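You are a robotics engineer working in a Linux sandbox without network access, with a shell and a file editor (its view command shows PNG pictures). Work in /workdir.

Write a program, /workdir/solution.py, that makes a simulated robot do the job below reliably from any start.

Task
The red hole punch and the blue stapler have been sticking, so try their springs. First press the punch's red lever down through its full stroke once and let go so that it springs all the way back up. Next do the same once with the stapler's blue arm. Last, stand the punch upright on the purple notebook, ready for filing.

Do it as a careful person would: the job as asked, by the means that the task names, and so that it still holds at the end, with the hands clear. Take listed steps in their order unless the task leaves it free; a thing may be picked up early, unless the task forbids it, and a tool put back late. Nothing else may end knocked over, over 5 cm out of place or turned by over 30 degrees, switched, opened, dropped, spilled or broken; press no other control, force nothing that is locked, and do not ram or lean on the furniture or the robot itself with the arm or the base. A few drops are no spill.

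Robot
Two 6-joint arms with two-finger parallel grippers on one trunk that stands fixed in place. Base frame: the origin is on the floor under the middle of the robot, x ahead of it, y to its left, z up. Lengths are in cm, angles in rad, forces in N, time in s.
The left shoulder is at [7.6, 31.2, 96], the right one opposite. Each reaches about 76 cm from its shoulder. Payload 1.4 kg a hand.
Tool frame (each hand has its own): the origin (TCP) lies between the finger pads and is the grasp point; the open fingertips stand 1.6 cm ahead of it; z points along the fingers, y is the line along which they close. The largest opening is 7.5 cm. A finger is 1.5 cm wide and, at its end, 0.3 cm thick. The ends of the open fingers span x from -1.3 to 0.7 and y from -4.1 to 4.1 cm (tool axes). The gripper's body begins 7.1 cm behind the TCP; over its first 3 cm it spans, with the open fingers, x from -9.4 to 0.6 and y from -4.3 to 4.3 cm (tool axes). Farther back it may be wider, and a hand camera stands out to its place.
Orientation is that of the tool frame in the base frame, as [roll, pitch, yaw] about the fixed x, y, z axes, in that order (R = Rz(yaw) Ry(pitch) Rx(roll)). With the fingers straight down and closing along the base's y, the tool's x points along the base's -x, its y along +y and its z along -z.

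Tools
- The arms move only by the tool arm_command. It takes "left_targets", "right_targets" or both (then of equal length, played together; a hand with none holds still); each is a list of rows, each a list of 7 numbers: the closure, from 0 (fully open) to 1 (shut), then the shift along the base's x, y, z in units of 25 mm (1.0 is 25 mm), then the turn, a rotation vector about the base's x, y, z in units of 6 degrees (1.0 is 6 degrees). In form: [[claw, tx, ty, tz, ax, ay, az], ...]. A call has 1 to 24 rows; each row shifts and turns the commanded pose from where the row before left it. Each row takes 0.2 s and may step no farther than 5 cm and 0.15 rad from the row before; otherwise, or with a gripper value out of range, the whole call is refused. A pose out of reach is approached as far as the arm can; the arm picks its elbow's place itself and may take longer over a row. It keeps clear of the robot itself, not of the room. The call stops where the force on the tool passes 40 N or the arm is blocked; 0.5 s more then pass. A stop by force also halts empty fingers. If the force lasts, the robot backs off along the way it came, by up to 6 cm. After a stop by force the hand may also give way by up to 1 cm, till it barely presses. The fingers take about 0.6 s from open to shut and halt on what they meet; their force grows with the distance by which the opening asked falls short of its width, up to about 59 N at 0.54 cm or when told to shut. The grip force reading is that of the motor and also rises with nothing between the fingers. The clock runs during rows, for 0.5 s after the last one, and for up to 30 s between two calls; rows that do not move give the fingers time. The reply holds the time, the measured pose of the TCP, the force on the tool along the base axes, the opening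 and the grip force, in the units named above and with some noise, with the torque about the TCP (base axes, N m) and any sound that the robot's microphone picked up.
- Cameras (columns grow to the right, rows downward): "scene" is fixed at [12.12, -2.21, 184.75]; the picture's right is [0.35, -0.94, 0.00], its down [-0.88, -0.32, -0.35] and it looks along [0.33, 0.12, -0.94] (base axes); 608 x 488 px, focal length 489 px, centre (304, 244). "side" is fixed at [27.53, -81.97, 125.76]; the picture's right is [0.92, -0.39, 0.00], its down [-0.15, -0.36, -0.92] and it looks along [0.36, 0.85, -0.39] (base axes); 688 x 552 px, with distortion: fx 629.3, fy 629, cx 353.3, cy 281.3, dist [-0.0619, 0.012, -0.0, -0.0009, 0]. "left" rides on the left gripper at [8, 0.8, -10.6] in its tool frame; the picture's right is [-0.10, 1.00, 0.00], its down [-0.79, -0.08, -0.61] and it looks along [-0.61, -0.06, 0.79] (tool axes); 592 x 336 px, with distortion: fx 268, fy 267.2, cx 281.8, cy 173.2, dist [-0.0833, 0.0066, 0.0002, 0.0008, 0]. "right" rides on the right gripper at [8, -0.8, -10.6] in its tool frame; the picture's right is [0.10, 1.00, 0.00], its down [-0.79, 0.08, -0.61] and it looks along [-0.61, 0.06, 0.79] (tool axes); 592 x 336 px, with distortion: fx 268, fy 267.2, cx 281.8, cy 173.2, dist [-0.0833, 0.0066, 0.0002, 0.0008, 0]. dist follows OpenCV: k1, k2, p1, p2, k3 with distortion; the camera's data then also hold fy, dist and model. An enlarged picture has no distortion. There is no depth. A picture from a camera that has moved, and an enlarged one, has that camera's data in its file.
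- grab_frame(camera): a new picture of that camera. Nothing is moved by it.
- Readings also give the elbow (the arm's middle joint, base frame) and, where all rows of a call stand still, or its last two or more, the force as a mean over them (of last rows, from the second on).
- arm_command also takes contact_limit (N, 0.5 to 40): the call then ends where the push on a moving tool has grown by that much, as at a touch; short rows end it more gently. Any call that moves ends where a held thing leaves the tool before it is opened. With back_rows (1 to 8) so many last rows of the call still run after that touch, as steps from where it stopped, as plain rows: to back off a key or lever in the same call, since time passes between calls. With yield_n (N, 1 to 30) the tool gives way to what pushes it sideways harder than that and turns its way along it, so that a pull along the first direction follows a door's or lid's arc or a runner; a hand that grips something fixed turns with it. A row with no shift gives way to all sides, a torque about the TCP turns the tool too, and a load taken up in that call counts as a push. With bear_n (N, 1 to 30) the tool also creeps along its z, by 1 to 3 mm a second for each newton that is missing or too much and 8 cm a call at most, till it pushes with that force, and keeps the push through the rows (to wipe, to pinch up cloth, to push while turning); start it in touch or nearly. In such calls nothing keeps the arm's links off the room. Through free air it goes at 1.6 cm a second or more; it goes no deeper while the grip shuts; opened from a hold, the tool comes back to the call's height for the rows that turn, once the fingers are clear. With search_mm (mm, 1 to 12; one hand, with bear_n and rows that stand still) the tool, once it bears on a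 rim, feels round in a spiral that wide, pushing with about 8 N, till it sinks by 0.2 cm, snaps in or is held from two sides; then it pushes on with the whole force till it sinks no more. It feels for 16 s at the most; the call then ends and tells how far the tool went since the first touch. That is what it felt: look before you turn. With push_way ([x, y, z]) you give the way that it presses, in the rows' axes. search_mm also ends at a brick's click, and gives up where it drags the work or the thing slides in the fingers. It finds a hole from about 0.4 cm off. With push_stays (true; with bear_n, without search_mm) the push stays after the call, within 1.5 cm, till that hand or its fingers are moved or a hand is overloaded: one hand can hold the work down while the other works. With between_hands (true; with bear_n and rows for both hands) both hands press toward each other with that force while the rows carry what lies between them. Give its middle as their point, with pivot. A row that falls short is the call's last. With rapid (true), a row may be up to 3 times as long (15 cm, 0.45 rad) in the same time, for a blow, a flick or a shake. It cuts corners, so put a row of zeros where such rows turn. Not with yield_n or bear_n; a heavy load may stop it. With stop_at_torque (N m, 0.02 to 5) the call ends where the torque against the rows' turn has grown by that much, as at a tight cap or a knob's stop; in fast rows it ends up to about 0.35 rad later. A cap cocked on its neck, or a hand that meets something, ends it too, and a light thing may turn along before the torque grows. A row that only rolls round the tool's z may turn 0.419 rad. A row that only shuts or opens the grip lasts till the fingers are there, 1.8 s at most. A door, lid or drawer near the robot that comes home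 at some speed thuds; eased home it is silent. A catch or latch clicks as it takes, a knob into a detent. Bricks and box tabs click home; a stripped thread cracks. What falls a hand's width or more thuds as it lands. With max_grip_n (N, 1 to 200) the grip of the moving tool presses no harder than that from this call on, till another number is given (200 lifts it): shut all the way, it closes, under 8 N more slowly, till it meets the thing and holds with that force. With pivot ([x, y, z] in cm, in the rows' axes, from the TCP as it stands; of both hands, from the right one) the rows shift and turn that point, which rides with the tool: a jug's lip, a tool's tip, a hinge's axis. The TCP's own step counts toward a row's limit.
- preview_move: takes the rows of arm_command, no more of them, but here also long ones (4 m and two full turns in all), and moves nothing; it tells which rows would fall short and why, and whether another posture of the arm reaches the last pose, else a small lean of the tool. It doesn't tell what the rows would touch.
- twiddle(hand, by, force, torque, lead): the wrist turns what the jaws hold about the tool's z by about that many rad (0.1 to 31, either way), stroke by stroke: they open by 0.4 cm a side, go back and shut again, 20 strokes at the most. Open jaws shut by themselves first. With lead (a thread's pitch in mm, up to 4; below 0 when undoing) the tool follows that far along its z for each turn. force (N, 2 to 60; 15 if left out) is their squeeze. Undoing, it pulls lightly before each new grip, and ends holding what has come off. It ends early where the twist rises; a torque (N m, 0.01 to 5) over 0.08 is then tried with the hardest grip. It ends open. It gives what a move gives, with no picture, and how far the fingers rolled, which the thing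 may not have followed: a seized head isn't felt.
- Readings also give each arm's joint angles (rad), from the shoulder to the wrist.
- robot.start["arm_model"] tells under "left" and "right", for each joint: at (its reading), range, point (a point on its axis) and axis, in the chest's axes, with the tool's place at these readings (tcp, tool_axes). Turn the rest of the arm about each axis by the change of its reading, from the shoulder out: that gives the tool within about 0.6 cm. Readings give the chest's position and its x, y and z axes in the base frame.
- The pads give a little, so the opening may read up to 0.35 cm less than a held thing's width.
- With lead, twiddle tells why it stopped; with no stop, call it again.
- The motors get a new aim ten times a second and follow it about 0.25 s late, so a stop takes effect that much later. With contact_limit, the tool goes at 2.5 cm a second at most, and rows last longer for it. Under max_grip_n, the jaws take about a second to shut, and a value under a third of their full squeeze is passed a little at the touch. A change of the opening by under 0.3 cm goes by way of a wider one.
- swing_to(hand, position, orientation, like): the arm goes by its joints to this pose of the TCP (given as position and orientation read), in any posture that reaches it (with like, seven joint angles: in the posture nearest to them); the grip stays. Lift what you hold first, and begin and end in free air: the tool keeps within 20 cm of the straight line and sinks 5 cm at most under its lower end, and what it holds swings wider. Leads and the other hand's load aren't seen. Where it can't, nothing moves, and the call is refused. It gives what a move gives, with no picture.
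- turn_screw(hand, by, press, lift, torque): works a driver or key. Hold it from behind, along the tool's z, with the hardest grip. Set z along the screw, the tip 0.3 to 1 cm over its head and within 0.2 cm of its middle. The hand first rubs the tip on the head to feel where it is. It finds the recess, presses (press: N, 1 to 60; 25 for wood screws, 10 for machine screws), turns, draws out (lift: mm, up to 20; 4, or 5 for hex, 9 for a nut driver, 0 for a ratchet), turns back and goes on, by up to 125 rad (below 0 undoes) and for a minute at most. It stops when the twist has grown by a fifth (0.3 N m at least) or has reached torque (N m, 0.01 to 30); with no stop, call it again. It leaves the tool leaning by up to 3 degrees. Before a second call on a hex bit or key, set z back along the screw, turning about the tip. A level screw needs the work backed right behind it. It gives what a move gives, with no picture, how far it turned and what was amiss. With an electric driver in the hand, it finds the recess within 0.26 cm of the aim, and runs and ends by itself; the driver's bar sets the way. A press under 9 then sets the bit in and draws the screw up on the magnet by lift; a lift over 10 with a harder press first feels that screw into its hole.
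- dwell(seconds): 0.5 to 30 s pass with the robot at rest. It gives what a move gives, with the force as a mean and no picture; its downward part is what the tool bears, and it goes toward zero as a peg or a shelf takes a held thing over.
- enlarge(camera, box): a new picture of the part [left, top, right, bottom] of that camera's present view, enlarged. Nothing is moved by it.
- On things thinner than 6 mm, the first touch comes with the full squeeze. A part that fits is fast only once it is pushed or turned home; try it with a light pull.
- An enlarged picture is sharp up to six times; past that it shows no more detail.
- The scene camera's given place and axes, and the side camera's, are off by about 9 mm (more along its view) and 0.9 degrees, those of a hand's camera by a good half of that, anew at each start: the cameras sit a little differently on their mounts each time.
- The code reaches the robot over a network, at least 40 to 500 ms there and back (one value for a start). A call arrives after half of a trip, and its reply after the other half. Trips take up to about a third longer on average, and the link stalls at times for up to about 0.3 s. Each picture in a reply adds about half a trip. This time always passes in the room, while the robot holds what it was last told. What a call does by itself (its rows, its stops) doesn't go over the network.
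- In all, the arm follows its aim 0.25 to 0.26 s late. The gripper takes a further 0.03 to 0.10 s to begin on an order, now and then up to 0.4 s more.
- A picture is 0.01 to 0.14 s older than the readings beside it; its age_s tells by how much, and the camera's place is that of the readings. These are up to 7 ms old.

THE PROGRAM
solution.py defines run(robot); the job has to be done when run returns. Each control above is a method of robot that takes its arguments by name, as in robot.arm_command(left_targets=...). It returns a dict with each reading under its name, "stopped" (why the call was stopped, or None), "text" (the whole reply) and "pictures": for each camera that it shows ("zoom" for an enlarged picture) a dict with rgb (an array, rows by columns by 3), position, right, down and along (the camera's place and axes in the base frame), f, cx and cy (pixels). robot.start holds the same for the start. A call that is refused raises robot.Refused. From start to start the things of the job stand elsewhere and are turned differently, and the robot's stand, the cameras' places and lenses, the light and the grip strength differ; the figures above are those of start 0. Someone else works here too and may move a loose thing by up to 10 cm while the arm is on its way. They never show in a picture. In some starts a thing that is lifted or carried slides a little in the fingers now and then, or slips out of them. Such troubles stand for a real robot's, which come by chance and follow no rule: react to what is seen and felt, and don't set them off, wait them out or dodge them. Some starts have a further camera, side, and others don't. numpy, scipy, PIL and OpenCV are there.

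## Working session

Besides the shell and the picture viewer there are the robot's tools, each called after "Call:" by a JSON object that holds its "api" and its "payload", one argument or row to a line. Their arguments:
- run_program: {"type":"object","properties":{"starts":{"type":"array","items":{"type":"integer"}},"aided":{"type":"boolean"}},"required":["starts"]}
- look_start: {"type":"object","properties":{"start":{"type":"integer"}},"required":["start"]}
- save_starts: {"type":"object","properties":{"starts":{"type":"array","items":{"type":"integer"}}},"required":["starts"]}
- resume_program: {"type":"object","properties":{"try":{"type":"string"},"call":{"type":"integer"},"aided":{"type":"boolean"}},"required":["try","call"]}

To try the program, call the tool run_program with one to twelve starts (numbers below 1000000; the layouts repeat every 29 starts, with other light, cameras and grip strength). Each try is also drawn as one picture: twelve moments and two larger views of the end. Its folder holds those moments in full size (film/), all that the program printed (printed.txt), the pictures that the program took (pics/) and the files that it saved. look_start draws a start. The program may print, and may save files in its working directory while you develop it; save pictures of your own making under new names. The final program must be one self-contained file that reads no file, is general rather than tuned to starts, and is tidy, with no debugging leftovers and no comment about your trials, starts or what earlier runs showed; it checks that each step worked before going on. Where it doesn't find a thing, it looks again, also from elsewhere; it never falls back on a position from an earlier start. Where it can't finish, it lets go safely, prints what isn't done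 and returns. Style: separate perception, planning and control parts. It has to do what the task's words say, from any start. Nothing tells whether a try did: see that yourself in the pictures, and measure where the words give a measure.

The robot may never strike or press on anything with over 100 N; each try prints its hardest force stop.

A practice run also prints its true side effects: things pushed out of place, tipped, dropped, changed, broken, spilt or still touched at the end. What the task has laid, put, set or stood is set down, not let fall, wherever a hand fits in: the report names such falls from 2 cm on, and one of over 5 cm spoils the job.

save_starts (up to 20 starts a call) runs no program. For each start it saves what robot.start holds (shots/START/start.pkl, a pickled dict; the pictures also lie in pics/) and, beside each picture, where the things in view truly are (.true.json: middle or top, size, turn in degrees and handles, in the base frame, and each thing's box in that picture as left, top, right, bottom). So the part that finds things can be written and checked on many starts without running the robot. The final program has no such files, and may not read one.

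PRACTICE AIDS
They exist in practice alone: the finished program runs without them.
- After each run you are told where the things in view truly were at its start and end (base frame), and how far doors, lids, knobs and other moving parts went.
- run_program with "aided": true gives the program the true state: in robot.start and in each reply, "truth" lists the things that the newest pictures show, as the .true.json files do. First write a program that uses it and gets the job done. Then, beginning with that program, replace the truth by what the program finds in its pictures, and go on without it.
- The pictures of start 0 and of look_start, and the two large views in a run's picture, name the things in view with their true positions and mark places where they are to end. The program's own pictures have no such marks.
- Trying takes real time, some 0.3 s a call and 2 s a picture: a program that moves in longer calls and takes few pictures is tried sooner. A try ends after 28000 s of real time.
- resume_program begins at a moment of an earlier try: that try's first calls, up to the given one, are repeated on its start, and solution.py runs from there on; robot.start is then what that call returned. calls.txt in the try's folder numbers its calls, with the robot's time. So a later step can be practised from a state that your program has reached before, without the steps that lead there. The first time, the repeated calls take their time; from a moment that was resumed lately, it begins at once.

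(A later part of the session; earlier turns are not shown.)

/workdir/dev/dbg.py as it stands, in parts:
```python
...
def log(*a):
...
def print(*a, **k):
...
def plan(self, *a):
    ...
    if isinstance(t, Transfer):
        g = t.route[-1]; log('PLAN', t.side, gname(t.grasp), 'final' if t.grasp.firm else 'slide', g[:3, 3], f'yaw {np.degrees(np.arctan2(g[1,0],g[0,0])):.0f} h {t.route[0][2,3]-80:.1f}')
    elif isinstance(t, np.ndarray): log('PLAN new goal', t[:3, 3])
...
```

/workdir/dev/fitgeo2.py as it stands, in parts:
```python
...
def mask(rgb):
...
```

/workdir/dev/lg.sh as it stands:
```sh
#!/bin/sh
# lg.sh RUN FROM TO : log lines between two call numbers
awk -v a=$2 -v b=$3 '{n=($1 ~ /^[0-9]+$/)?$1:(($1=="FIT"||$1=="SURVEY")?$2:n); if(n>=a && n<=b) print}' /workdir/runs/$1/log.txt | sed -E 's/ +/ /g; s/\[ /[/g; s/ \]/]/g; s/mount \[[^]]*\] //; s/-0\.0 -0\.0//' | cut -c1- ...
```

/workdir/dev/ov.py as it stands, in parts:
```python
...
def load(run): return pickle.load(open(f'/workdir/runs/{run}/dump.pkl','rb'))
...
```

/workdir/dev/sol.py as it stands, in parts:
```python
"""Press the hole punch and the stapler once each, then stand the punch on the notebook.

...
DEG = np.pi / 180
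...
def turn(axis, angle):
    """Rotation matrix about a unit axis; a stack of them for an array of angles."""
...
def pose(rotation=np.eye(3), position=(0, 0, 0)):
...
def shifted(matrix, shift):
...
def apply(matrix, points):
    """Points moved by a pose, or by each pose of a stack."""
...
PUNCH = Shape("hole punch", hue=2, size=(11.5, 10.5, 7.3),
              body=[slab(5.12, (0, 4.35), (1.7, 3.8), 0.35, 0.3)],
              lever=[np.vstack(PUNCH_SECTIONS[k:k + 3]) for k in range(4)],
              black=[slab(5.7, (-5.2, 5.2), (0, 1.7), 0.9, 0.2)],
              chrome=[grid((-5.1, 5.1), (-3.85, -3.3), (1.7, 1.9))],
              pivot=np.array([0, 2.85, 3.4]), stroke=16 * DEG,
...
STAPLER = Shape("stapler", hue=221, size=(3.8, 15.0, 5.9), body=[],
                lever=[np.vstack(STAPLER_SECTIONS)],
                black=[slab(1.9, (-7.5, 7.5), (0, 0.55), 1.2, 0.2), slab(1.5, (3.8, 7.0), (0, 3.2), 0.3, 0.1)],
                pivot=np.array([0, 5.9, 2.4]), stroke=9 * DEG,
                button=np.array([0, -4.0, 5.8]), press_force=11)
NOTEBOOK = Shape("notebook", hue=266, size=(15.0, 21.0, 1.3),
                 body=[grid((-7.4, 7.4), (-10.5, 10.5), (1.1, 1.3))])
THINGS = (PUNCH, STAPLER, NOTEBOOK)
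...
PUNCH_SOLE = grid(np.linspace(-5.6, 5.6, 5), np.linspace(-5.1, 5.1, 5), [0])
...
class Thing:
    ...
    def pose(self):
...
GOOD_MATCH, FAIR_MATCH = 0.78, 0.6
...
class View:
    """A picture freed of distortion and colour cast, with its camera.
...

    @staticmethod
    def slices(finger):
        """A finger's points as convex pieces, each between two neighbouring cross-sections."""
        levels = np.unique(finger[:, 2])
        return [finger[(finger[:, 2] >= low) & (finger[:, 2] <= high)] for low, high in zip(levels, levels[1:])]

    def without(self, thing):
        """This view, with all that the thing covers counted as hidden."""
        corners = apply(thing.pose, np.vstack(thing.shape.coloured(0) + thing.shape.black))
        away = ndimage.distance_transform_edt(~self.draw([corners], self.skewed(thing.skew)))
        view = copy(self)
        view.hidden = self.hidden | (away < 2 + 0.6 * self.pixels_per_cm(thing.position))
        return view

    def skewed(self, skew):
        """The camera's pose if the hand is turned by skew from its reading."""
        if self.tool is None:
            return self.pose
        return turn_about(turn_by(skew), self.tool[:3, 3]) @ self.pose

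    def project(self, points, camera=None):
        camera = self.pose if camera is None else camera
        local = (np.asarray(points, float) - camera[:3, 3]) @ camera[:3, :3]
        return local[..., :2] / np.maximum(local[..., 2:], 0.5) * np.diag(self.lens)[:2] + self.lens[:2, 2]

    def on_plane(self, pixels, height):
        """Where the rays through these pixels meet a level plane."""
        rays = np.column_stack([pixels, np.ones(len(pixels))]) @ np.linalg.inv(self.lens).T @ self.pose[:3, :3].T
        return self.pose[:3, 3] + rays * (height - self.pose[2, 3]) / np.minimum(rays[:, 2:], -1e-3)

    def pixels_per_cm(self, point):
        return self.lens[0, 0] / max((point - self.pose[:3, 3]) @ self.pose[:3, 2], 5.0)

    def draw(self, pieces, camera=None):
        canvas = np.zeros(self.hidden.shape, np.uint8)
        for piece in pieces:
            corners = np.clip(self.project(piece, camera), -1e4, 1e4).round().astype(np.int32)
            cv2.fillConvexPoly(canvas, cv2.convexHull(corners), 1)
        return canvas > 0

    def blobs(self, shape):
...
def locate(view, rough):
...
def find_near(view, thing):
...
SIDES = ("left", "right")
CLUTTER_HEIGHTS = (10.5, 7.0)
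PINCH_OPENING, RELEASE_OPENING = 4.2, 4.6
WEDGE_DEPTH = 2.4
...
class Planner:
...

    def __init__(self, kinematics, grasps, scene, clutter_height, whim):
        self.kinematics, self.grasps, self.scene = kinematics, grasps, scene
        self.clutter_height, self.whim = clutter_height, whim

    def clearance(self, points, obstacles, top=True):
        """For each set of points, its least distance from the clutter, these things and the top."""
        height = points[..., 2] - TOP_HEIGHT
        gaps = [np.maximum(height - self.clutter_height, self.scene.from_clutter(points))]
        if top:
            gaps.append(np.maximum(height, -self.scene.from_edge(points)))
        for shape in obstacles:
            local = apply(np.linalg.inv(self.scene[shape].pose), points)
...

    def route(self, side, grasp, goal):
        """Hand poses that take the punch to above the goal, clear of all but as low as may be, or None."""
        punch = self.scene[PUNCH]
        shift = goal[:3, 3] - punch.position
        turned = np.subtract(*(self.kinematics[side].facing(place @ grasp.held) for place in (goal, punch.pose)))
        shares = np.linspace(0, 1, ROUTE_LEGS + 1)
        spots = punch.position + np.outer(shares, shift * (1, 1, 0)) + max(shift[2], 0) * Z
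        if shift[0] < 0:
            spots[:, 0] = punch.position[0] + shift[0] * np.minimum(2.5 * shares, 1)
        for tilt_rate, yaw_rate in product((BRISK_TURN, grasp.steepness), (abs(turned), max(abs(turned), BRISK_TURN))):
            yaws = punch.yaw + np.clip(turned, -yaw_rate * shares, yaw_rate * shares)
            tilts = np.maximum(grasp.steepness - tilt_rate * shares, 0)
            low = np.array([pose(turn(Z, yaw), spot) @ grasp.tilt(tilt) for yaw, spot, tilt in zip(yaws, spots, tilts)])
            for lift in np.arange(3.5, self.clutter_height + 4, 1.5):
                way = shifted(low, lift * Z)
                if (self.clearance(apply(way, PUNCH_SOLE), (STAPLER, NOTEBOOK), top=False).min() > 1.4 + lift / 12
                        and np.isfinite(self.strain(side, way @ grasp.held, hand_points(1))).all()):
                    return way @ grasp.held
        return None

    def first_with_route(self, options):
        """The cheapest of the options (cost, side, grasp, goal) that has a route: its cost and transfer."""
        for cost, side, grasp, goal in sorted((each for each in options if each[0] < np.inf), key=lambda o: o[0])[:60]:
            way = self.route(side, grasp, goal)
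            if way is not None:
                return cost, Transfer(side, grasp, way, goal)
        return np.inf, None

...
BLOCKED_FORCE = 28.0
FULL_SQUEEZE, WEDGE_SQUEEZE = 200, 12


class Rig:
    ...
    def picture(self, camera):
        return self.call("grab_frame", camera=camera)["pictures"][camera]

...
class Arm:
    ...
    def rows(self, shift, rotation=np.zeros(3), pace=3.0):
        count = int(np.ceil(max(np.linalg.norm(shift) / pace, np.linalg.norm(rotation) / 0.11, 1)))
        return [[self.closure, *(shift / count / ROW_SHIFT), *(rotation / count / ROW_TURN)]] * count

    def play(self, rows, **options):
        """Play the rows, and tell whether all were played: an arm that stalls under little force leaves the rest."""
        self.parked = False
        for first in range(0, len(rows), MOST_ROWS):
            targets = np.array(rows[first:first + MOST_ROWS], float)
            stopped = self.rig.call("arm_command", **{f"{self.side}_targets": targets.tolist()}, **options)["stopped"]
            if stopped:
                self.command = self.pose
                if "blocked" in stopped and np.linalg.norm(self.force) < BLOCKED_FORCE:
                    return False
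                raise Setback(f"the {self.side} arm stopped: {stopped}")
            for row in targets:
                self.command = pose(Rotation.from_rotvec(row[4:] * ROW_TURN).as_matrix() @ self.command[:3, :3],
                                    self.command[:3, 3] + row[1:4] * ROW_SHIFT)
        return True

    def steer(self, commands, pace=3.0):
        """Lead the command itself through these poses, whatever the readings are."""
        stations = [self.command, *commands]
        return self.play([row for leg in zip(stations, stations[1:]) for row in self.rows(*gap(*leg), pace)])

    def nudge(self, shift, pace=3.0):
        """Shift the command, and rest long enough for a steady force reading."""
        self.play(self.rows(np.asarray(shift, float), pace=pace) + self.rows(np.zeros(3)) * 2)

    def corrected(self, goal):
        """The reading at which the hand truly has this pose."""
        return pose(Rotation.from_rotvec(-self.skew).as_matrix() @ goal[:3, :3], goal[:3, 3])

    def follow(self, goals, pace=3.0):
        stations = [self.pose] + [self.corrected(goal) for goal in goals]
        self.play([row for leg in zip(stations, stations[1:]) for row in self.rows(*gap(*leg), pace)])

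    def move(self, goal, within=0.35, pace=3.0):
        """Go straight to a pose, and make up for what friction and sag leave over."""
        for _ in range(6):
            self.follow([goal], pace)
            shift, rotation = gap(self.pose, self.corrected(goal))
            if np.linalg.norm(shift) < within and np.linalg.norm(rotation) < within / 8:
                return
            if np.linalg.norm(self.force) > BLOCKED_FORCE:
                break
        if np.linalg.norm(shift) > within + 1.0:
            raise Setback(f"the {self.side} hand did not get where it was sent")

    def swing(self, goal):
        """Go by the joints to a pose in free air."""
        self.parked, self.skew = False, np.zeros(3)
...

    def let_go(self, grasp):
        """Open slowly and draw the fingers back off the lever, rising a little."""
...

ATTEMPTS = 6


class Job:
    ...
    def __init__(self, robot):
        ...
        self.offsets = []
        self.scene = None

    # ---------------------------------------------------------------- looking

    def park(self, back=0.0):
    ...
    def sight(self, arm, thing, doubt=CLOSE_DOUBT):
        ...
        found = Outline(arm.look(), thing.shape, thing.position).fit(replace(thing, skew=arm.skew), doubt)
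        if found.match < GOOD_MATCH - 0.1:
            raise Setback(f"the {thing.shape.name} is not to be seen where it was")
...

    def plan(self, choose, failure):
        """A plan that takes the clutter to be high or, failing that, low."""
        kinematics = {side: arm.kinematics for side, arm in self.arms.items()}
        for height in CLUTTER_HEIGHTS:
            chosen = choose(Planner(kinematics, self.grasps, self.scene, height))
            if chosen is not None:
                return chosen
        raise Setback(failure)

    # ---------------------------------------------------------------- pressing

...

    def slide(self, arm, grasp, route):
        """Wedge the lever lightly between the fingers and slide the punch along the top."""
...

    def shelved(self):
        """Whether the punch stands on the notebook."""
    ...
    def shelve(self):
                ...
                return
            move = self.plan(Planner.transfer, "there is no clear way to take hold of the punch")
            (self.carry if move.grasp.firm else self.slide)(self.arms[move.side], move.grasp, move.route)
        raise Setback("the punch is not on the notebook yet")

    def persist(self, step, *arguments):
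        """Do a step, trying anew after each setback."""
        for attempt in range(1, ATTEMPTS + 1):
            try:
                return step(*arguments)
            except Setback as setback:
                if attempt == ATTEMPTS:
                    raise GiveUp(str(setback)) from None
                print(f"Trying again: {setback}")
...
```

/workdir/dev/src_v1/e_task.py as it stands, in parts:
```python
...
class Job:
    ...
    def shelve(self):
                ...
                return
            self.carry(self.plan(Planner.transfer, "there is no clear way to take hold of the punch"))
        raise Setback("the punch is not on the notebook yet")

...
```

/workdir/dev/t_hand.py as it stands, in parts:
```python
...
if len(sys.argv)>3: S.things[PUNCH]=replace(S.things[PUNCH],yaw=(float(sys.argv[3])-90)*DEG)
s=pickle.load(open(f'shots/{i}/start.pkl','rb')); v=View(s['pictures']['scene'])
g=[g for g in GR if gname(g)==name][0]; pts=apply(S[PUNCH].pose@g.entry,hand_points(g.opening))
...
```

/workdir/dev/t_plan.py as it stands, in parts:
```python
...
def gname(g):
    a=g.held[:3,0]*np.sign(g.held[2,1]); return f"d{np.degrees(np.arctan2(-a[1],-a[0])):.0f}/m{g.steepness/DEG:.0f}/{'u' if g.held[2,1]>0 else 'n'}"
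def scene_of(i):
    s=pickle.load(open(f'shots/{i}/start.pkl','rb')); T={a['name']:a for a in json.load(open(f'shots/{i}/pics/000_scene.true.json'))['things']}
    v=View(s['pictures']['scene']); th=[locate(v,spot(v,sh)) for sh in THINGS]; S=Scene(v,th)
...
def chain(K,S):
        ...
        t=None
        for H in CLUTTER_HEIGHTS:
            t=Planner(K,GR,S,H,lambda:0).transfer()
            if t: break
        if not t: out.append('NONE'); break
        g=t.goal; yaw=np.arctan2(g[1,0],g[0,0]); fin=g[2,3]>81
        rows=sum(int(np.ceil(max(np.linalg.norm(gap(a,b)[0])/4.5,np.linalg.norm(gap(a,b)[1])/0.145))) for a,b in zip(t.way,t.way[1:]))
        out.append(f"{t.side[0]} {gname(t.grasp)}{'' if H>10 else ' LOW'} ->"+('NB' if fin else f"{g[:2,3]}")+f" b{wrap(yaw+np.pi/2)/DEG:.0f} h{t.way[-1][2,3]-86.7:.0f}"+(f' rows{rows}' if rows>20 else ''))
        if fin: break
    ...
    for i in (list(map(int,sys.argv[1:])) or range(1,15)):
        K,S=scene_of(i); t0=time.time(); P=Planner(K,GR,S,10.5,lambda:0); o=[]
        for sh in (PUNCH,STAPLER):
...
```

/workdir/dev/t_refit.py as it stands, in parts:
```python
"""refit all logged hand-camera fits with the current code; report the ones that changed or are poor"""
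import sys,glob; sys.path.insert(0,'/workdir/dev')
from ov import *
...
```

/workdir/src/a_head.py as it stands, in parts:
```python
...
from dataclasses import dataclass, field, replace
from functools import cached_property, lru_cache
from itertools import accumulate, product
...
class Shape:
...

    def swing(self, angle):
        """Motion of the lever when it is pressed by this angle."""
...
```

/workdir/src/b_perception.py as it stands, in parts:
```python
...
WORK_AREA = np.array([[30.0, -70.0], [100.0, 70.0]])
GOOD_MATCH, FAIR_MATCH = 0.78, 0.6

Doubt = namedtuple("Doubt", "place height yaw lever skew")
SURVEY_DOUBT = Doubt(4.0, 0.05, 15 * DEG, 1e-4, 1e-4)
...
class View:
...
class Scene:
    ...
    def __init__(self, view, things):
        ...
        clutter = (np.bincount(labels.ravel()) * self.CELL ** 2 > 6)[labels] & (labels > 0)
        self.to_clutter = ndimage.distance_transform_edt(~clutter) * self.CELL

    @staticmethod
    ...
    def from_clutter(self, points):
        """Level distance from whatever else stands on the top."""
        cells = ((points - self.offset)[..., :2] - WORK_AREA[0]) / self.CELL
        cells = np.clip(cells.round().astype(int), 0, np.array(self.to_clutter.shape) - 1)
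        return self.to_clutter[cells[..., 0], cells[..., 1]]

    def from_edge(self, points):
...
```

```bash
cd /workdir && cat > /tmp/e2.py <<'EOF'
import sys; sys.path.insert(0,'/workdir/dev')
from sub import *
sub('src/b_perception.py',
("GOOD_MATCH, FAIR_MATCH = 0.78, 0.6\n","GOOD_MATCH, FAIR_MATCH = 0.78, 0.6\nCLUTTER_HEIGHT, BROAD_CLUTTER_HEIGHT = 10.5, 7.5\n"),
("        self.to_clutter = ndimage.distance_transform_edt(~clutter) * self.CELL\n",
"""        broad = ndimage.maximum_filter(ndimage.minimum_filter(clutter, int(16 / self.CELL)), int(19 / self.CELL))
        self.clutter = [(height, ndimage.distance_transform_edt(~mask) * self.CELL) for height, mask in (
            (CLUTTER_HEIGHT, clutter & ~broad), (BROAD_CLUTTER_HEIGHT, clutter)) if mask.any()]
"""),
('''        """Level distance from whatever else stands on the top."""
        cells = ((points - self.offset)[..., :2] - WORK_AREA[0]) / self.CELL
        cells = np.clip(cells.round().astype(int), 0, np.array(self.to_clutter.shape) - 1)
        return self.to_clutter[cells[..., 0], cells[..., 1]]
''','''        """Distance from whatever else stands on the top; broad things, such as trays, are taken to be lower."""
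        cells = (((points - self.offset)[..., :2] - WORK_AREA[0]) / self.CELL).round().astype(int)
        distance = np.full(points.shape[:-1], np.inf)
        for height, level in self.clutter:
            rows, columns = np.moveaxis(np.clip(cells, 0, np.array(level.shape) - 1), -1, 0)
            distance = np.minimum(distance, np.maximum(points[..., 2] - TOP_HEIGHT - height, level[rows, columns]))
        return distance
'''))
sub('src/c_planning.py',
("CLUTTER_HEIGHTS = (10.5, 7.0)\n",""),
("""    def __init__(self, kinematics, grasps, scene, clutter_height, whim):
        self.kinematics, self.grasps, self.scene = kinematics, grasps, scene
        self.clutter_height, self.whim = clutter_height, whim
""","""    def __init__(self, kinematics, grasps, scene, whim):
        self.kinematics, self.grasps, self.scene, self.whim = kinematics, grasps, scene, whim
"""),
("""        height = points[..., 2] - TOP_HEIGHT
        gaps = [np.maximum(height - self.clutter_height, self.scene.from_clutter(points))]
        if top:
            gaps.append(np.maximum(height, -self.scene.from_edge(points)))
""","""        gaps = [self.scene.from_clutter(points)]
        if top:
            gaps.append(np.maximum(points[..., 2] - TOP_HEIGHT, -self.scene.from_edge(points)))
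"""))
between('src/c_planning.py','    def route(self','    def first_with_route','''    def route(self, side, grasp, goal):
        """Hand poses that take the punch just off the top, up, and over to above the goal, or None.

        The way is clear of everything, but no higher than it has to be.
        """
        punch, kinematics = self.scene[PUNCH], self.kinematics[side]
        raised = shifted(punch.pose @ grasp.tilt(grasp.steepness) @ grasp.held, Z)
        if kinematics.solve(raised[None])[1] < 0:
            return None
        shift = goal[:3, 3] - punch.position
        turned = kinematics.facing(goal @ grasp.held) - kinematics.facing(punch.pose @ grasp.held)
        shares = np.linspace(0, 1, ROUTE_LEGS + 1)
        spots = punch.position + np.outer(shares, shift * (1, 1, 0)) + max(shift[2], 0) * Z
        if shift[0] < 0:
            spots[:, 0] = punch.position[0] + shift[0] * np.minimum(2.5 * shares, 1)
        for tilt, rate in product((0, 0.6 * grasp.steepness), (abs(turned), max(abs(turned), BRISK_TURN))):
            yaws = punch.yaw + np.clip(turned, -rate * shares, rate * shares)
            low = np.array([pose(turn(Z, yaw), spot) @ grasp.tilt(tilt * max(1 - 2 * share, 0))
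                            for yaw, spot, share in zip(yaws, spots, shares)])
            for lift in np.arange(3.5, CLUTTER_HEIGHT + 4, 1.5):
                way = shifted(low, lift * Z)
                if (self.clearance(apply(way, PUNCH_SOLE), (STAPLER, NOTEBOOK), top=False).min() > 1.4 + lift / 12
                        and np.isfinite(self.strain(side, way @ grasp.held, hand_points(1))).all()):
                    return np.array([raised, *(way @ grasp.held)])
        return None

''')
sub('dev/t_plan.py',
("""        t=None
        for H in CLUTTER_HEIGHTS:
            t=Planner(K,GR,S,H,lambda:0).transfer()
            if t: break
""","        t=Planner(K,GR,S,lambda:0).transfer()\n"),
("{'' if H>10 else ' LOW'}",""),("Planner(K,GR,S,10.5,lambda:0)","Planner(K,GR,S,lambda:0)"),("zip(t.way,t.way[1:])","zip(t.way[1:],t.way[2:])"))
sub('dev/t_why.py',("S,7.0,","S,"))
sub('dev/t_route.py',("S,7.0,","S,"))
EOF
python3 /tmp/e2.py; cat src/*.py > dev/sol.py && python3 dev/t_plan.py | tail -n +2
cat > dev/t_yaws.py <<'EOF'
import sys; sys.path.insert(0,'dev')
from t_plan import *
for i in map(int,sys.argv[1:]):
    K,S=scene_of(i); p=S.things[PUNCH]; print('start',i,S[PUNCH].position,'book',S[NOTEBOOK].position,'stapler',S[STAPLER].position)
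    for b in range(-180,180,20):
        S.things[PUNCH]=replace(p,yaw=(b-90)*DEG); print('  ',b,chain(K,S),flush=True)
EOF
(python3 dev/t_yaws.py 2 3 > /tmp/y1.txt &  python3 dev/t_yaws.py 7 13 > /tmp/y2.txt; wait); cat /tmp/y1.txt /tmp/y2.txt
```

```text
1 l60/-30 l65/0 [62.6 21.5] b99: l d-90/m55/u ->NB b50 h14 0.8s 1.6s
2 l55/-35 l55/0 [66.7 22.7] b-133: l d105/m55/n ->NB b-120 h14 0.7s 1.7s
3 l75/0 l65/0 [53.4 26.9] b-58: l d29/m0/n ->NB b-70 h14 1.7s 2.6s
4 l65/0 l65/0 [56.1 25.2] b99: r d-44/m10/n ->NB b20 h14 1.5s 3.5s
5 l60/0 l50/40 [61.5 31.5] b-63: l d59/m10/n ->NB b-90 h14 1.0s 2.0s
6 l70/0 l60/0 [52.  19.6] b87: r d-29/m10/n ->NB b0 h14 0.8s 1.6s
7 l50/0 l60/-30 [69.2 24.6] b-25: l d15/m10/u ->[59.2 16.6] b0 h11 | r d15/m0/n ->NB b-20 h14 0.9s 5.3s
8 l60/0 l65/0 [63.4 27.3] b28: l d-15/m0/u ->NB b-20 h14 0.9s 1.8s
9 l65/0 l60/0 [60.9 27. ] b31: l d-15/m0/u ->NB b-10 h14 1.0s 3.7s
10 l55/-35 l60/0 [66.7 17.7] b83: r d-59/m10/n ->NB b30 h14 0.7s 1.4s
11 l70/0 l55/0 [59.  24.9] b-19: l d0/m0/n ->NB b-20 h14 0.8s 1.7s
12 l75/0 l65/0 [51.4 24.4] b-102: l d90/m35/n ->NB b-130 h14 1.3s 2.1s
13 l75/0 l65/0 [54.3 20.7] b18: r d0/m0/n ->NB b-20 h14 1.7s 2.9s
14 l65/0 l65/0 [58.4 28.5] b66: l d-44/m0/u ->NB b30 h14 1.4s 2.7s
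start 2 [66.7 22.7 80. ] book [ 65.7 -22.9  80. ] stapler [64.1  9.9 80. ]
   -180 NONE
   -160 NONE
   -140 NONE
   -120 l d90/m45/n ->NB b-110 h14
   -100 l d75/m45/n ->NB b-100 h14
   -80 l d59/m10/u ->NB b-100 h14
   -60 l d44/m0/n ->NB b-80 h14
   -40 l d29/m0/n ->NB b-60 h14
   -20 l d15/m0/n ->NB b-50 h14
   0 l d0/m0/n ->NB b-30 h14
   20 l d-29/m0/n ->NB b0 h14
   40 l d-29/m0/n ->NB b0 h14
   60 l d-44/m0/n ->NB b10 h14
   80 l d-90/m35/u ->NB b40 h14
   100 l d-75/m45/u ->NB b30 h14
   120 l d-105/m55/u ->NB b50 h14
   140 NONE
   160 NONE
start 3 [53.4 26.9 80. ] book [ 56.4 -21.1  80. ] stapler [58.8  9.7 80. ]
   -180 NONE
   -160 NONE
   -140 NONE
   -120 l d105/m35/n ->NB b-110 h14
   -100 l d90/m35/n ->NB b-120 h14
   -80 l d59/m10/n ->NB b-90 h14
   -60 l d44/m10/n ->NB b-90 h14
   -40 l d29/m10/n ->NB b-70 h14
   -20 l d0/m10/n ->NB b-40 h14
   0 r d29/m0/n ->NB b-60 h14
   20 l d-0/m0/u ->NB b-40 h14
   40 l d-15/m0/u ->NB b-20 h14
   60 l d-29/m0/u ->NB b-10 h14
   80 r d-44/m0/n ->NB b20 h14
   100 r d-44/m10/n ->NB b20 h14
   120 r d-59/m10/n ->NB b30 h14
   140 l d-90/m45/u ->NB b40 h14
   160 l d-105/m55/u ->NB b50 h14
start 7 [69.2 24.6 80. ] book [ 65.9 -27.   80. ] stapler [63.9  4.9 80. ]
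   -180 NONE
   -160 NONE
   -140 NONE
   -120 NONE
   -100 NONE
   -80 l d90/m55/n ->NB b-100 h14
   -60 l d44/m20/u ->[59.2 18.6] b-30 h11 | r d44/m0/n ->NB b-60 h14
   -40 l d59/m10/n ->NB b-80 h14
   -20 l d15/m10/u ->[59.2 16.6] b0 h11 | r d15/m0/n ->NB b-20 h14
   0 l d15/m0/n ->[61.2 16.6] b0 h4 | r d15/m0/n ->NB b-20 h14
   20 l d0/m0/n ->[61.2 20.6] b15 h11 | r d-0/m0/u ->NB b-10 h14
   40 l d-15/m0/u ->[61.2 20.6] b30 h11 | r d-15/m0/u ->NB b20 h14
   60 l d-29/m10/u ->[59.2 20.6] b45 h11 | r d-15/m0/n ->NB b20 h14
   80 l d-59/m0/u ->[59.2 16.6] b75 h3 | r d-29/m0/n ->NB b30 h14
   100 l d-59/m20/u ->[59.2 16.6] b75 h3 | r d-29/m0/n ->NB b30 h14
   120 NONE
   140 NONE
   160 NONE
start 13 [54.3 20.7 80. ] book [ 58.  -19.3  80. ] stapler [58.9 10.  80. ]
   -180 l d105/m35/n ->NB b-110 h14
   -160 l d90/m55/n ->NB b-100 h14
   -140 l d75/m45/n ->NB b-100 h14
   -120 l d44/m35/n ->NB b-50 h14
   -100 l d75/m35/n ->NB b-100 h14
   -80 l d44/m10/n ->NB b-50 h14
   -60 l d29/m10/n ->NB b-40 h14
   -40 l d15/m10/n ->NB b-40 h14
   -20 l d-15/m0/n ->NB b-10 h14
   0 r d15/m0/n ->NB b-20 h14
   20 r d0/m0/n ->NB b-20 h14
   40 r d0/m0/n ->NB b-20 h14
   60 r d-15/m0/n ->NB b-10 h14
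   80 r d-29/m0/n ->NB b0 h14
   100 r d-59/m0/n ->NB b30 h14
   120 r d-75/m35/n ->NB b40 h14
   140 NONE
   160 NONE
```

```bash
cd /workdir && mkdir -p /tmp/old && cat dev/src_v3/*.py > /tmp/old/sol.py && cat > /tmp/old/t.py <<'EOF'
import sys,pickle,json; sys.path.insert(0,'/tmp/old')
from sol import *
np.set_printoptions(precision=1,suppress=True,linewidth=200)
GR=lever_grasps()
def gname(g):
    a=g.held[:3,0]*np.sign(g.held[2,1]); return f"d{np.degrees(np.arctan2(-a[1],-a[0])):.0f}/m{g.steepness/DEG:.0f}/{'u' if g.held[2,1]>0 else 'n'}"
def scene_of(i):
    s=pickle.load(open(f'shots/{i}/start.pkl','rb')); T={a['name']:a for a in json.load(open(f'shots/{i}/pics/000_scene.true.json'))['things']}
    v=View(s['pictures']['scene']); th=[locate(v,spot(v,sh)) for sh in THINGS]; S=Scene(v,th)
    S.offset=np.r_[np.array(T['hole punch']['centre'][:2])-th[0].position[:2],0]
    return {sd:Kinematics(s,sd) for sd in SIDES},S
print(' '.join(gname(g) for g in GR if g.held[0,3]>=0 and not g.firm))
for i in (2,3,7,13):
    K,S=scene_of(i); p=S.things[PUNCH]
    for b in (-180,-160,-140,-120,-100,120,140,160):
        S.things[PUNCH]=replace(p,yaw=(b-90)*DEG); P=Planner(K,GR,S,7.5)
        o=[(P.grasp_costs(sd,g,S[PUNCH].pose[None])[0],sd[0]+gname(g)) for sd in SIDES for g in GR]
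        print(i,b,[f'{n}:{c:.0f}' for c,n in sorted(o)[:5] if c<np.inf])
EOF
python3 /tmp/old/t.py; python3 -c "
import json
for t in json.load(open('/workdir/shots/2/pics/000_scene.true.json'))['things']:
    if 'punch' in t['name']: print(t)"
```

```text
d-0/m35/u d0/m35/n d-0/m45/u d0/m45/n d-0/m55/u d0/m55/n d15/m35/u d15/m35/n d15/m45/u d15/m45/n d15/m55/u d15/m55/n d29/m35/n d29/m45/n d29/m55/n d44/m35/u d44/m35/n d44/m45/u d44/m45/n d44/m55/u d44/m55/n d59/m35/u d59/m35/n d59/m45/u d59/m45/n d59/m55/u d59/m55/n d75/m35/u d75/m35/n d75/m45/u d75/m45/n d75/m55/u d75/m55/n d90/m35/u d90/m35/n d90/m45/u d90/m45/n d90/m55/u d90/m55/n d105/m35/u d105/m35/n d105/m45/u d105/m45/n d105/m55/n d121/m35/n d121/m45/n d121/m55/n
2 -180 []
2 -160 []
2 -140 ['ld121/m55/n:7']
2 -120 ['ld105/m35/u:3', 'ld105/m45/u:3', 'ld90/m45/n:4', 'ld90/m55/n:4', 'ld105/m55/n:4']
2 -100 ['ld90/m35/u:1', 'ld90/m45/u:1', 'ld105/m35/u:2', 'ld90/m55/u:2', 'ld90/m55/n:3']
2 120 ['ld-105/m55/u:5', 'ld-90/m55/u:6', 'ld-121/m45/u:6', 'ld-121/m55/u:7']
2 140 ['ld-121/m55/u:7']
2 160 []
3 -180 ['ld-121/m45/u:5', 'ld-121/m55/u:5']
3 -160 []
3 -140 []
3 -120 ['ld105/m35/n:3', 'ld121/m35/n:3', 'ld105/m35/u:4', 'ld105/m45/n:4', 'ld105/m45/u:4']
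3 -100 ['ld90/m35/n:1', 'ld90/m35/u:1', 'ld90/m45/n:1', 'ld90/m45/u:2', 'ld105/m35/n:2']
3 120 ['ld-90/m35/u:1', 'rd-90/m35/u:1', 'ld-90/m45/u:2', 'rd-59/m35/n:2', 'ld-105/m35/u:2']
3 140 ['rd-90/m35/n:1', 'ld-90/m45/u:2', 'ld-90/m55/u:2', 'ld-75/m45/u:2', 'ld-90/m35/u:3']
3 160 ['rd-105/m35/n:2', 'ld-105/m55/u:4', 'ld-105/m45/u:4', 'ld-121/m55/u:6', 'ld-121/m45/u:6']
7 -180 []
7 -160 []
7 -140 []
7 -120 []
7 -100 ['ld90/m35/u:2', 'ld90/m45/u:2', 'ld105/m35/u:2', 'ld90/m55/u:3', 'ld105/m45/u:3']
7 120 ['ld-90/m35/u:1', 'ld-90/m45/u:2', 'ld-105/m35/u:2', 'ld-105/m45/u:3', 'ld-105/m55/u:4']
7 140 ['ld-105/m35/u:4', 'ld-121/m35/u:5', 'ld-121/m45/u:5', 'ld-121/m55/u:8']
7 160 []
13 -180 ['ld105/m45/n:4', 'ld105/m55/n:4', 'ld105/m35/n:4', 'ld121/m45/n:6', 'ld121/m55/n:7']
13 -160 ['ld90/m55/n:3', 'ld90/m35/n:3', 'ld90/m45/n:3', 'ld105/m55/n:4', 'ld121/m55/n:7']
13 -140 ['ld75/m45/n:3', 'ld90/m55/n:3', 'ld75/m55/n:3', 'ld90/m45/n:3', 'ld59/m45/n:4']
13 -120 ['ld90/m35/n:2', 'ld105/m35/n:2', 'ld105/m35/u:2', 'ld44/m35/n:2', 'ld90/m45/n:2']
13 -100 ['ld90/m35/n:1', 'ld90/m35/u:1', 'ld75/m35/n:1', 'ld90/m45/n:1', 'ld90/m45/u:1']
13 120 ['rd-90/m35/n:1', 'rd-75/m35/n:3', 'rd-75/m45/n:4', 'rd-105/m35/n:5', 'ld-121/m35/u:5']
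13 140 []
13 160 []
{'name': 'hole punch lever', 'centre': [67.4, 23.5, 85.8], 'handles': [[69.2, 25.4, 87.2]], 'moves': 'turns', 'axis': [-0.73, 0.68, 0.0], 'pivot': [64.7, 20.6, 83.4], 'now': -0.0, 'shut_open': [0.0, 16.0], 'box': [374, 174, 419, 221]}
{'name': 'hole punch', 'centre': [66.7, 22.7, 81.9], 'size': [11.5, 10.5, 3.8], 'yaw': 137.0, 'tilt': 0, 'foot_top_z': [80.0, 83.8], 'box': [365, 186, 414, 227]}
```

```bash
cd /workdir && cat > /tmp/e3.py <<'EOF'
import sys; sys.path.insert(0,'/workdir/dev')
from sub import *
sub('src/d_control.py',
("FULL_SQUEEZE, WEDGE_SQUEEZE = 200, 12\n","""FULL_SQUEEZE, WEDGE_SQUEEZE = 200, 15


def after_rows(start, rows):
    \"\"\"Where these rows of arm_command lead from a pose.\"\"\"
    rotation = start[:3, :3]
    for row in rows:
        rotation = turn_by(row[4:] * ROW_TURN) @ rotation
    return pose(rotation, start[:3, 3] + rows[:, 1:4].sum(0) * ROW_SHIFT)
"""),
("np.linalg.norm(rotation) / 0.11","np.linalg.norm(rotation) / 0.14"),
("pose(Rotation.from_rotvec(-self.skew).as_matrix() @ goal[:3, :3], goal[:3, 3])","pose(turn_by(-self.skew) @ goal[:3, :3], goal[:3, 3])"))
between('src/d_control.py','    def play(self','    def nudge','''    def play(self, rows, **options):
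        """Play the rows, and tell whether all were played: an arm that stalls under little force leaves the rest.

        A stall resets the command to where the hand then is, and a load drags the hand on down from there.
        """
        self.parked = False
        for targets in np.split(np.array(rows, float), range(len(rows) - MOST_ROWS, 0, -MOST_ROWS)[::-1]):
            expected = after_rows(self.pose, targets)
            stopped = self.rig.call("arm_command", **{f"{self.side}_targets": targets.tolist()}, **options)["stopped"]
            self.command = self.pose if stopped else after_rows(self.command, targets)
            if stopped and "blocked" in stopped and np.linalg.norm(self.force) < BLOCKED_FORCE:
                self.command = expected if self.holds else self.pose
                return False
            if stopped:
                raise Setback(f"the {self.side} arm stopped: {stopped}")
        return True

    def trace(self, stations, pace):
        return self.play([row for leg in zip(stations, stations[1:]) for row in self.rows(*gap(*leg), pace)])

    def steer(self, commands, pace=3.0):
        """Lead the command itself through these poses, whatever the readings are."""
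        return self.trace([self.command, *commands], pace)

''')
between('src/d_control.py','    def follow(self','    def swing','''    def follow(self, goals, pace=3.0):
        """Lead the hand from where it is through these poses."""
        return self.trace([self.pose, *map(self.corrected, goals)], pace)

    def move(self, goal, within=0.35, pace=3.0):
        """Go straight to a pose, and make up for what friction and sag leave over, as far as a load allows."""
        for _ in range(6):
            if not self.follow([goal], pace) and self.holds:
                return
            shift, rotation = gap(self.pose, self.corrected(goal))
            if np.linalg.norm(shift) < within and np.linalg.norm(rotation) < within / 8:
                return
            if np.linalg.norm(self.force) > BLOCKED_FORCE:
                break
        if np.linalg.norm(shift) > within + 1.0:
            raise Setback(f"the {self.side} hand did not get where it was sent")

''')
between('src/d_control.py','    def let_go(self','','''    def let_go(self, opening):
        """Open slowly, keep the fingers level with what they held, and draw them back off it."""
        rest, self.skew = shifted(self.pose, -0.3 * Z), np.zeros(3)
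        self.set_opening(opening, stages=5)
        with suppress(Setback):
            self.move(rest, within=0.45, pace=1.0)
        back = -rest[:3, 2]
        back[2] = max(back[2], 0.2)
        self.follow([shifted(rest, STANDOFF * back)], pace=1.5)
''')
sub('src/e_task.py',
("        self.scene = None\n","        self.scene = None\n        self.setbacks = 0\n        self.dice = np.random.default_rng(0)\n"),
("found.match < GOOD_MATCH - 0.1","found.match < FAIR_MATCH"))
between('src/e_task.py','    def plan(self','    # ---------------------------------------------------------------- pressing','''    def plan(self, choose, failure):
        """What the planner chooses; the more setbacks a step has met, the more its choice varies."""
        kinematics = {side: arm.kinematics for side, arm in self.arms.items()}
        whim = partial(self.dice.uniform, 0, 1.5 * max(self.setbacks - 1, 0))
        chosen = choose(Planner(kinematics, self.grasps, self.scene, whim))
        if chosen is None:
            raise Setback(failure)
        return chosen

''')
sub('src/a_head.py',("cached_property, lru_cache","cached_property, lru_cache, partial"))
between('src/e_task.py','    def slide(self','    def shelved(self','''    @staticmethod
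    def check_hold(arm):
        if not arm.holds:
            raise Setback("the punch is not in the fingers")

    def pick_up(self, arm, grasp, entry, raised):
        """Pinch the lever and raise the punch off the top. A light pinch lets a wedged lever turn flat first."""
        arm.move(entry, pace=1.2)
        arm.set_opening(0, *((1, WEDGE_SQUEEZE) if grasp.wedged else (3, FULL_SQUEEZE)))
        if arm.opening > HELD_WIDTHS[0]:
            arm.steer([shifted(arm.command, gap(entry, raised)[0] + LOAD_SAG * Z)], pace=1.0 if grasp.wedged else 1.5)
            arm.set_opening(0)
        self.check_hold(arm)

    def travel(self, arm, way):
        """Take the punch along these hand poses without a pause, for it could sag onto something in one."""
        for _ in range(3):
            nearest = np.argmin(np.linalg.norm((way - arm.pose)[:, :2, 3], axis=1))
            if nearest == len(way) - 1 or arm.follow(way[nearest:], pace=3.5):
                break
        self.check_hold(arm)
        if np.linalg.norm((way[-1] - arm.pose)[:2, 3]) > 5:
            raise Setback(f"the {arm.side} hand did not get where it was sent")

    @staticmethod
    def measure_hold(arm, view, grasp):
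        """The held punch in the hand's view, and the grasp as it now is."""
        load = find_held(view, arm.pose @ np.linalg.inv(grasp.held))
        if load.match > GOOD_MATCH:
            seen = view.pose @ np.linalg.inv(view.skewed(load.skew)) @ load.pose
            grasp = replace(grasp, held=np.linalg.inv(seen) @ arm.pose)
        return load, grasp

    def set_down(self, arm, grasp, goal):
        """From above the goal, see how the punch hangs and where the notebook is, and set the punch down."""
        carry_height = arm.pose[2, 3]
        for _ in range(3):
            view = arm.look()
            load, held = self.measure_hold(arm, view, grasp)
            expected = replace(self.scene[NOTEBOOK], skew=arm.skew)
            book = find_near(view.without(load), expected) if expected.covers(goal[:3, 3]) else None
            if book is None:
                break
            shift = book.position - expected.position
            if np.linalg.norm(shift[:2]) < 3.0:
                arm.skew, goal = book.skew, shifted(goal, shift)
                break
            self.scene[NOTEBOOK] = replace(book, position=book.position - shift[2] * Z)
            goal = self.plan(lambda planner: planner.best_place(arm.side, grasp)[1], "cannot reach the notebook")
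            above = goal @ grasp.held
            arm.move(shifted(above, (carry_height - above[2, 3]) * Z), within=1.0, pace=2.0)
        if arm.pose[2, 3] > (goal @ held.held)[2, 3]:
            arm.move(shifted(goal @ held.held, 5.0 * Z), within=1.0, pace=2.0)
        self.check_hold(arm)
        arm.lower()

    def carry(self, move):
        """Pinch the lever, lift the punch, take it along its way and set it down."""
        arm, grasp = self.arms[move.side], move.grasp
        punch = self.approach(arm, grasp)
        entry = punch.pose @ grasp.entry
        raised, top = punch.pose @ np.linalg.inv(self.scene[PUNCH].pose) @ move.way[:2]
        way, opening = np.array([top, *move.way[2:]]), grasp.opening
        try:
            self.pick_up(arm, grasp, entry, raised)
            arm.move(top, within=1.0, pace=2.0)
            self.travel(arm, way)
            self.set_down(arm, grasp, move.goal)
            opening = RELEASE_OPENING
        except Setback:
            if arm.holds:
                self.put_back(arm, grasp, way[::-1], raised, entry)
            raise
        finally:
            arm.let_go(opening)

    def put_back(self, arm, grasp, way, raised, entry):
        """Take the held punch back the way it came, and set it down where it stood."""
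        with suppress(Setback):
            self.travel(arm, way)
            arm.move(shifted(raised, 3 * Z), within=1.0, pace=2.0)
        arm.lower()
        if grasp.wedged and np.linalg.norm(gap(arm.pose, entry)[0]) < 9:
            arm.set_opening(0, squeeze=WEDGE_SQUEEZE)
            arm.steer([arm.corrected(entry)], pace=1.0)

''')
sub('src/e_task.py',
("""            move = self.plan(Planner.transfer, "there is no clear way to take hold of the punch")
            (self.carry if move.grasp.firm else self.slide)(self.arms[move.side], move.grasp, move.route)
""","""            self.carry(self.plan(Planner.transfer, "there is no clear way to take hold of the punch"))
"""),
("""        for attempt in range(1, ATTEMPTS + 1):
            try:
                return step(*arguments)
            except Setback as setback:
                if attempt == ATTEMPTS:
""","""        for self.setbacks in range(ATTEMPTS):
            try:
                return step(*arguments)
            except Setback as setback:
                if self.setbacks == ATTEMPTS - 1:
"""),
("ATTEMPTS = 6\n","ATTEMPTS = 6\nLOAD_SAG = 3.5\n"),
("""        if arm.pose[2, 3] > (goal @ held.held)[2, 3]:
            arm.move(shifted(goal @ held.held, 5.0 * Z), within=1.0, pace=2.0)
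""","""        arm.move(shifted(goal @ held.held, 5.0 * Z), within=1.0, pace=2.0)
"""))
sub('dev/dbg.py',
("""g = t.route[-1]; log('PLAN', t.side, gname(t.grasp), 'final' if t.grasp.firm else 'slide', g[:3, 3], f'yaw {np.degrees(np.arctan2(g[1,0],g[0,0])):.0f} h {t.route[0][2,3]-80:.1f}')""",
"""g = t.goal; log('PLAN', t.side, gname(t.grasp), 'final' if g[2, 3] > 81 else 'aside', g[:3, 3], f'yaw {np.degrees(np.arctan2(g[1,0],g[0,0])):.0f} h {t.way[-1][2,3]-86.7:.1f}')"""))
EOF
python3 /tmp/e3.py; sh dev/build.sh dev/dbg.py; python3 -c "import ast;ast.parse(open('solution.py').read())"; python3 -m pyflakes dev/sol.py 2>&1 | head
```

```text
python3.13: No module named pyflakes
```

Call:
{"api": "run_program", "payload": {
  "starts": [2],
  "aided": true
}}

```text
start 2: the program ran to its end; ended at 119 s after 90 calls; force stops 0; side effects: none; picture: runs/021_start2/film.png
truly, at the start (base frame, cm): hole punch lever middle [67.4, 23.5, 85.8], turned to -0.0 degrees (shut 0.0, open 16.0); stapler arm middle [64.1, 10.0, 84.1], turned to -0.0 degrees (shut 0.0, open 9.0); hole punch middle [66.7, 22.7, 81.9], turned 137.0 degrees; notebook middle [65.5, -23.1, 80.6], turned 89.0 degrees; sponge middle [63.7, -40.0, 81.6]; mug middle [65.7, -3.0, 84.7], turned 150.0 degrees; spray bottle middle [81.7, -38.0, 93.5], turned -90.0 degrees; spray bottle trigger middle [81.7, -34.3, 102.5], turned to -0.0 degrees (shut 0.0, open 20.0)
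truly, at the end (base frame, cm): hole punch lever middle [64.0, -21.6, 87.1], turned to -0.0 degrees (shut 0.0, open 16.0); stapler arm middle [64.1, 10.0, 84.1], turned to -0.0 degrees (shut 0.0, open 9.0); hole punch middle [63.5, -22.5, 83.2], turned 150.0 degrees; notebook middle [65.5, -23.1, 80.6], turned 89.0 degrees
truly, parts that move: hole punch lever turns from 0 (shut) to 16 (open) degrees: -0 at the start, -0 to 16 on the way, -0 at the end; stapler arm turns from 0 (shut) to 9 (open) degrees: -0 at the start, -0 to 9 on the way, -0 at the end; spray bottle trigger turns from 0 (shut) to 20 (open) degrees: -0 at the start, -0 to -0 on the way, -0 at the end; top sideboard drawer slides from 0 (shut) to 308 (open) mm: 0 at the start, 0 to 0 on the way, 0 at the end
Done.
```

```bash
cd /workdir && sh dev/lg.sh 021_start2 55 95 210
```

```text
SURVEY 56 hole punch [67.24 23.21 80.02] y136 m0.98; stapler [64.46 10.33 80.] y-90 m0.97; notebook [66.03 -22.47 79.99] y89 m0.98; off [1.85 -1.82 0.] front [-0.03 49.67]
PLAN left d105/m55/n final [64.53 -22.45 81.29] yaw 150 h 13.7
 57 l swing -> [61.22 28.48 97.42] F [-8.4 -0.1 -1.4] w 7.49 sl50 P[66.8, 22.8, 81.9] y136 t0  
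FIT 58 hole punch [67.28 22.81 78.88] yaw 135.4 ang 0.0 skew [0.49 -0.2 0.85] m 0.99 c 6 d [0.04 -0.41 -1.14] ERR [0.48 0.01 -1.12] -0.6
 59 l [0. 0. 0.] -> [61.23 28.8 97.44] F [-4.6 -1. -1.] w 7.49 sl50 P[66.8, 22.8, 81.9] y136 t0  
 60 l [2.23 -0.7 -6.62] -> [63.79 28.51 91.45] F [3.1 0.8 2.1] w 7.49 sl49 P[66.8, 22.8, 81.9] y136 t0  
 61 l [-0.33 -0.41 -0.63] -> [63.54 28.07 90.91] F [0.9 0.4 1.9] w 7.49 sl50 P[66.8, 22.8, 81.9] y136 t0  
FIT 62 hole punch [67.37 22.62 78.98] yaw 134.9 ang -0.0 skew [0.75 -0.4 1.07] m 0.99 c 4 d [0.09 -0.18 0.11] ERR [0.57 -0.18 -1.02] -1.1
 63 l [1.74 -0.55 -2.05] -> [64.78 27.5 88.07] F [-11.7 -1.6 0.3] w 7.49 sl51 P[66.8, 22.8, 81.9] y136 t0  
 64 l [0.5 0.02 0.79] -> [65.43 27.5 89.02] F [-4.6 -0.1 0.1] w 7.49 sl50 P[66.8, 22.8, 81.9] y136 t0  
FIT 65 hole punch [67.42 22.56 79.06] yaw 134.8 ang -0.0 skew [0.67 -0.41 1.13] m 0.99 c 3 d [0.05 -0.06 0.08] ERR [0.62 -0.24 -0.94] -1.2
 66 l [2.28 -0.65 -2.98] -> [67.68 26.91 86.19] F [-11.6 -0.4 -0.6] w 7.49 sl50 P[66.8, 22.8, 81.9] y136 t0  
 67 l [0. 0. 0.] -> [69.18 26.14 88.18] F [-2.8 0.4 1.6] w 2.57 sl45 P[67.5, 21.9, 83.7] y138 t19 (far_down -6 side 18) 4.2 -0.0 
 68 l [1.51 -1.16 9.33] -> [68.69 25.83 92.57] F [6. 1.4 -0.1] w 0.9 sl52 P[67.1, 22.9, 85.8] y166 t50 (far_down 5 side 49)  
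 69 l [0. 0. 0.] -> [68.81 25.86 92.73] F [6.2 0.9 -1.3] w 0.9 sl52 P[67.1, 22.9, 85.8] y165 t50 (far_down 5 side 49)  
 70 l [-2.08 1.66 6.69] -> [66.98 27.28 98.5] F [0.2 -0.2 -0.8] w 0.9 sl-1 P[68.5, 20.9, 94.5] y149 t4 (far_down -4 side -2)  
 71 l [-4.42 -45.13 1.87] -> [62.34 -17.79 96.63] F [-13.6 12.3 -0.7] w 0.9 sl1 P[65.2, -23.0, 91.3] y159 t5 (far_down 5 side 2)  
FIT 72 hole punch [65.89 -24.01 90.05] yaw 155.5 ang -0.0 skew [-7.39 -0.4 -3.62] m 0.95 c 19 d [1.73 -1.57 0.] ERR [0.69 -1.01 1.25] -3.5
FIT 72 notebook [66.1 -22.78 79.99] yaw 89.7 ang -0.0 skew [0.21 0.01 0.94] m 1.00 c 0 d [0.08 -0.31 0.] ERR [0.6 0.32 -0.01] 0.7
 73 l [-0.67 1.57 -3.75] -> [61.7 -16.28 93.23] F [-0.1 -1.3 -1.4] w 0.9 sl-0 P[63.5, -22.5, 88.6] y151 t3 (far_down -3 side 0)  
 74 l [0. 0. -0.8] -> [61.7 -16.2 92.09] F [-2.6 2. -1.3] w 0.9 sl0 P[63.4, -22.4, 87.4] y151 t3 (far_down -2 side 1)  
 75 l [0. 0. -0.8] -> [61.69 -16.13 91.06] F [-5.2 3.5 -0.6] w 0.9 sl0 P[63.4, -22.3, 86.4] y151 t3 (far_down -2 side 1)  
 76 l [0. 0. -0.8] -> [61.65 -16.12 90.18] F [-7.8 6.1 0.] w 0.9 sl1 P[63.4, -22.3, 85.5] y151 t3 (far_down -2 side 1)  
 77 l [0. 0. -0.8] -> [61.59 -16.09 89.39] F [-7.3 5.5 -0.2] w 0.9 sl1 P[63.3, -22.3, 84.7] y151 t3 (far_down -4 side 1)  
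 78 l [0. 0. -0.8] -> [61.61 -16.12 88.68] F [-7.1 5.4 0.1] w 0.9 sl0 P[63.3, -22.3, 84.0] y151 t3 (far_down -4 side 1)  
 79 l [0. 0. -0.8] -> [61.57 -16.16 88.13] F [-5.6 4. 0.2] w 0.9 sl0 P[63.4, -22.3, 83.5] y151 t3 (far_down -3 side 1)  
 80 l [0. 0. -0.8] -> [61.66 -16.15 88.03] F [-4.8 3.1 0.3] w 0.9 sl-1 P[63.5, -22.4, 83.5] y151 t3 (far_down -3 side -1)  
 81 l [0. 0. -0.8] -> [61.63 -16.12 87.99] F [-8.7 7. 2.6] w 0.9 sl-2 P[63.5, -22.4, 83.7] y151 t4 (far_down -4 side -2)  
 82 l [-0.62 0.3 -6.32] -> [61.49 -16.12 87.71] F [-0.7 -0.2 2.] w 0.9 sl-3 P[63.5, -22.4, 83.7] y150 t4 (far_down -3 side -3) 0.4 -0.0 
 83 l [0. 0. 0.] -> [61.41 -16.26 87.76] F [0. -0.3 -0.1] w 4.56 sl-3 P[63.5, -22.5, 83.2] y150 t0  
 84 l [0.08 0.14 -0.35] -> [61.43 -16.09 87.3] F [0.6 -0.8 3.] w 4.56 sl-3 P[63.5, -22.5, 83.2] y150 t0  
 85 l [-5.76 2.85 1.41] -> [55.59 -12.99 86.2] F [4.7 -4.4 -4.7] w 4.56 sl-1 P[63.5, -22.5, 83.2] y150 t0  
 86 l [0. 0. 10.3] -> [55.65 -12.95 97.17] F [3.7 -2.9 -2.5] w 4.56 sl-2 P[63.5, -22.5, 83.2] y150 t0  
 87 l swing -> [22. 52.15 99.67] F [2.7 3.2 1.4] w 4.56 sl75 P[63.5, -22.5, 83.2] y150 t0  
 88 l [0. 0. 0.] -> [22.01 52.15 99.67] F [0.7 0.8 -1.] w 7.45 sl75 P[63.5, -22.5, 83.2] y150 t0  
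SURVEY 90 hole punch [64.05 -22.42 81.3] y150 m0.96; stapler [64.48 10.27 80.] y-90 m0.96; notebook [66.07 -22.52 79.98] y89 m0.97; off [1.88 -1.88 0.] front [0.03 50.13]
>>> Done.
```

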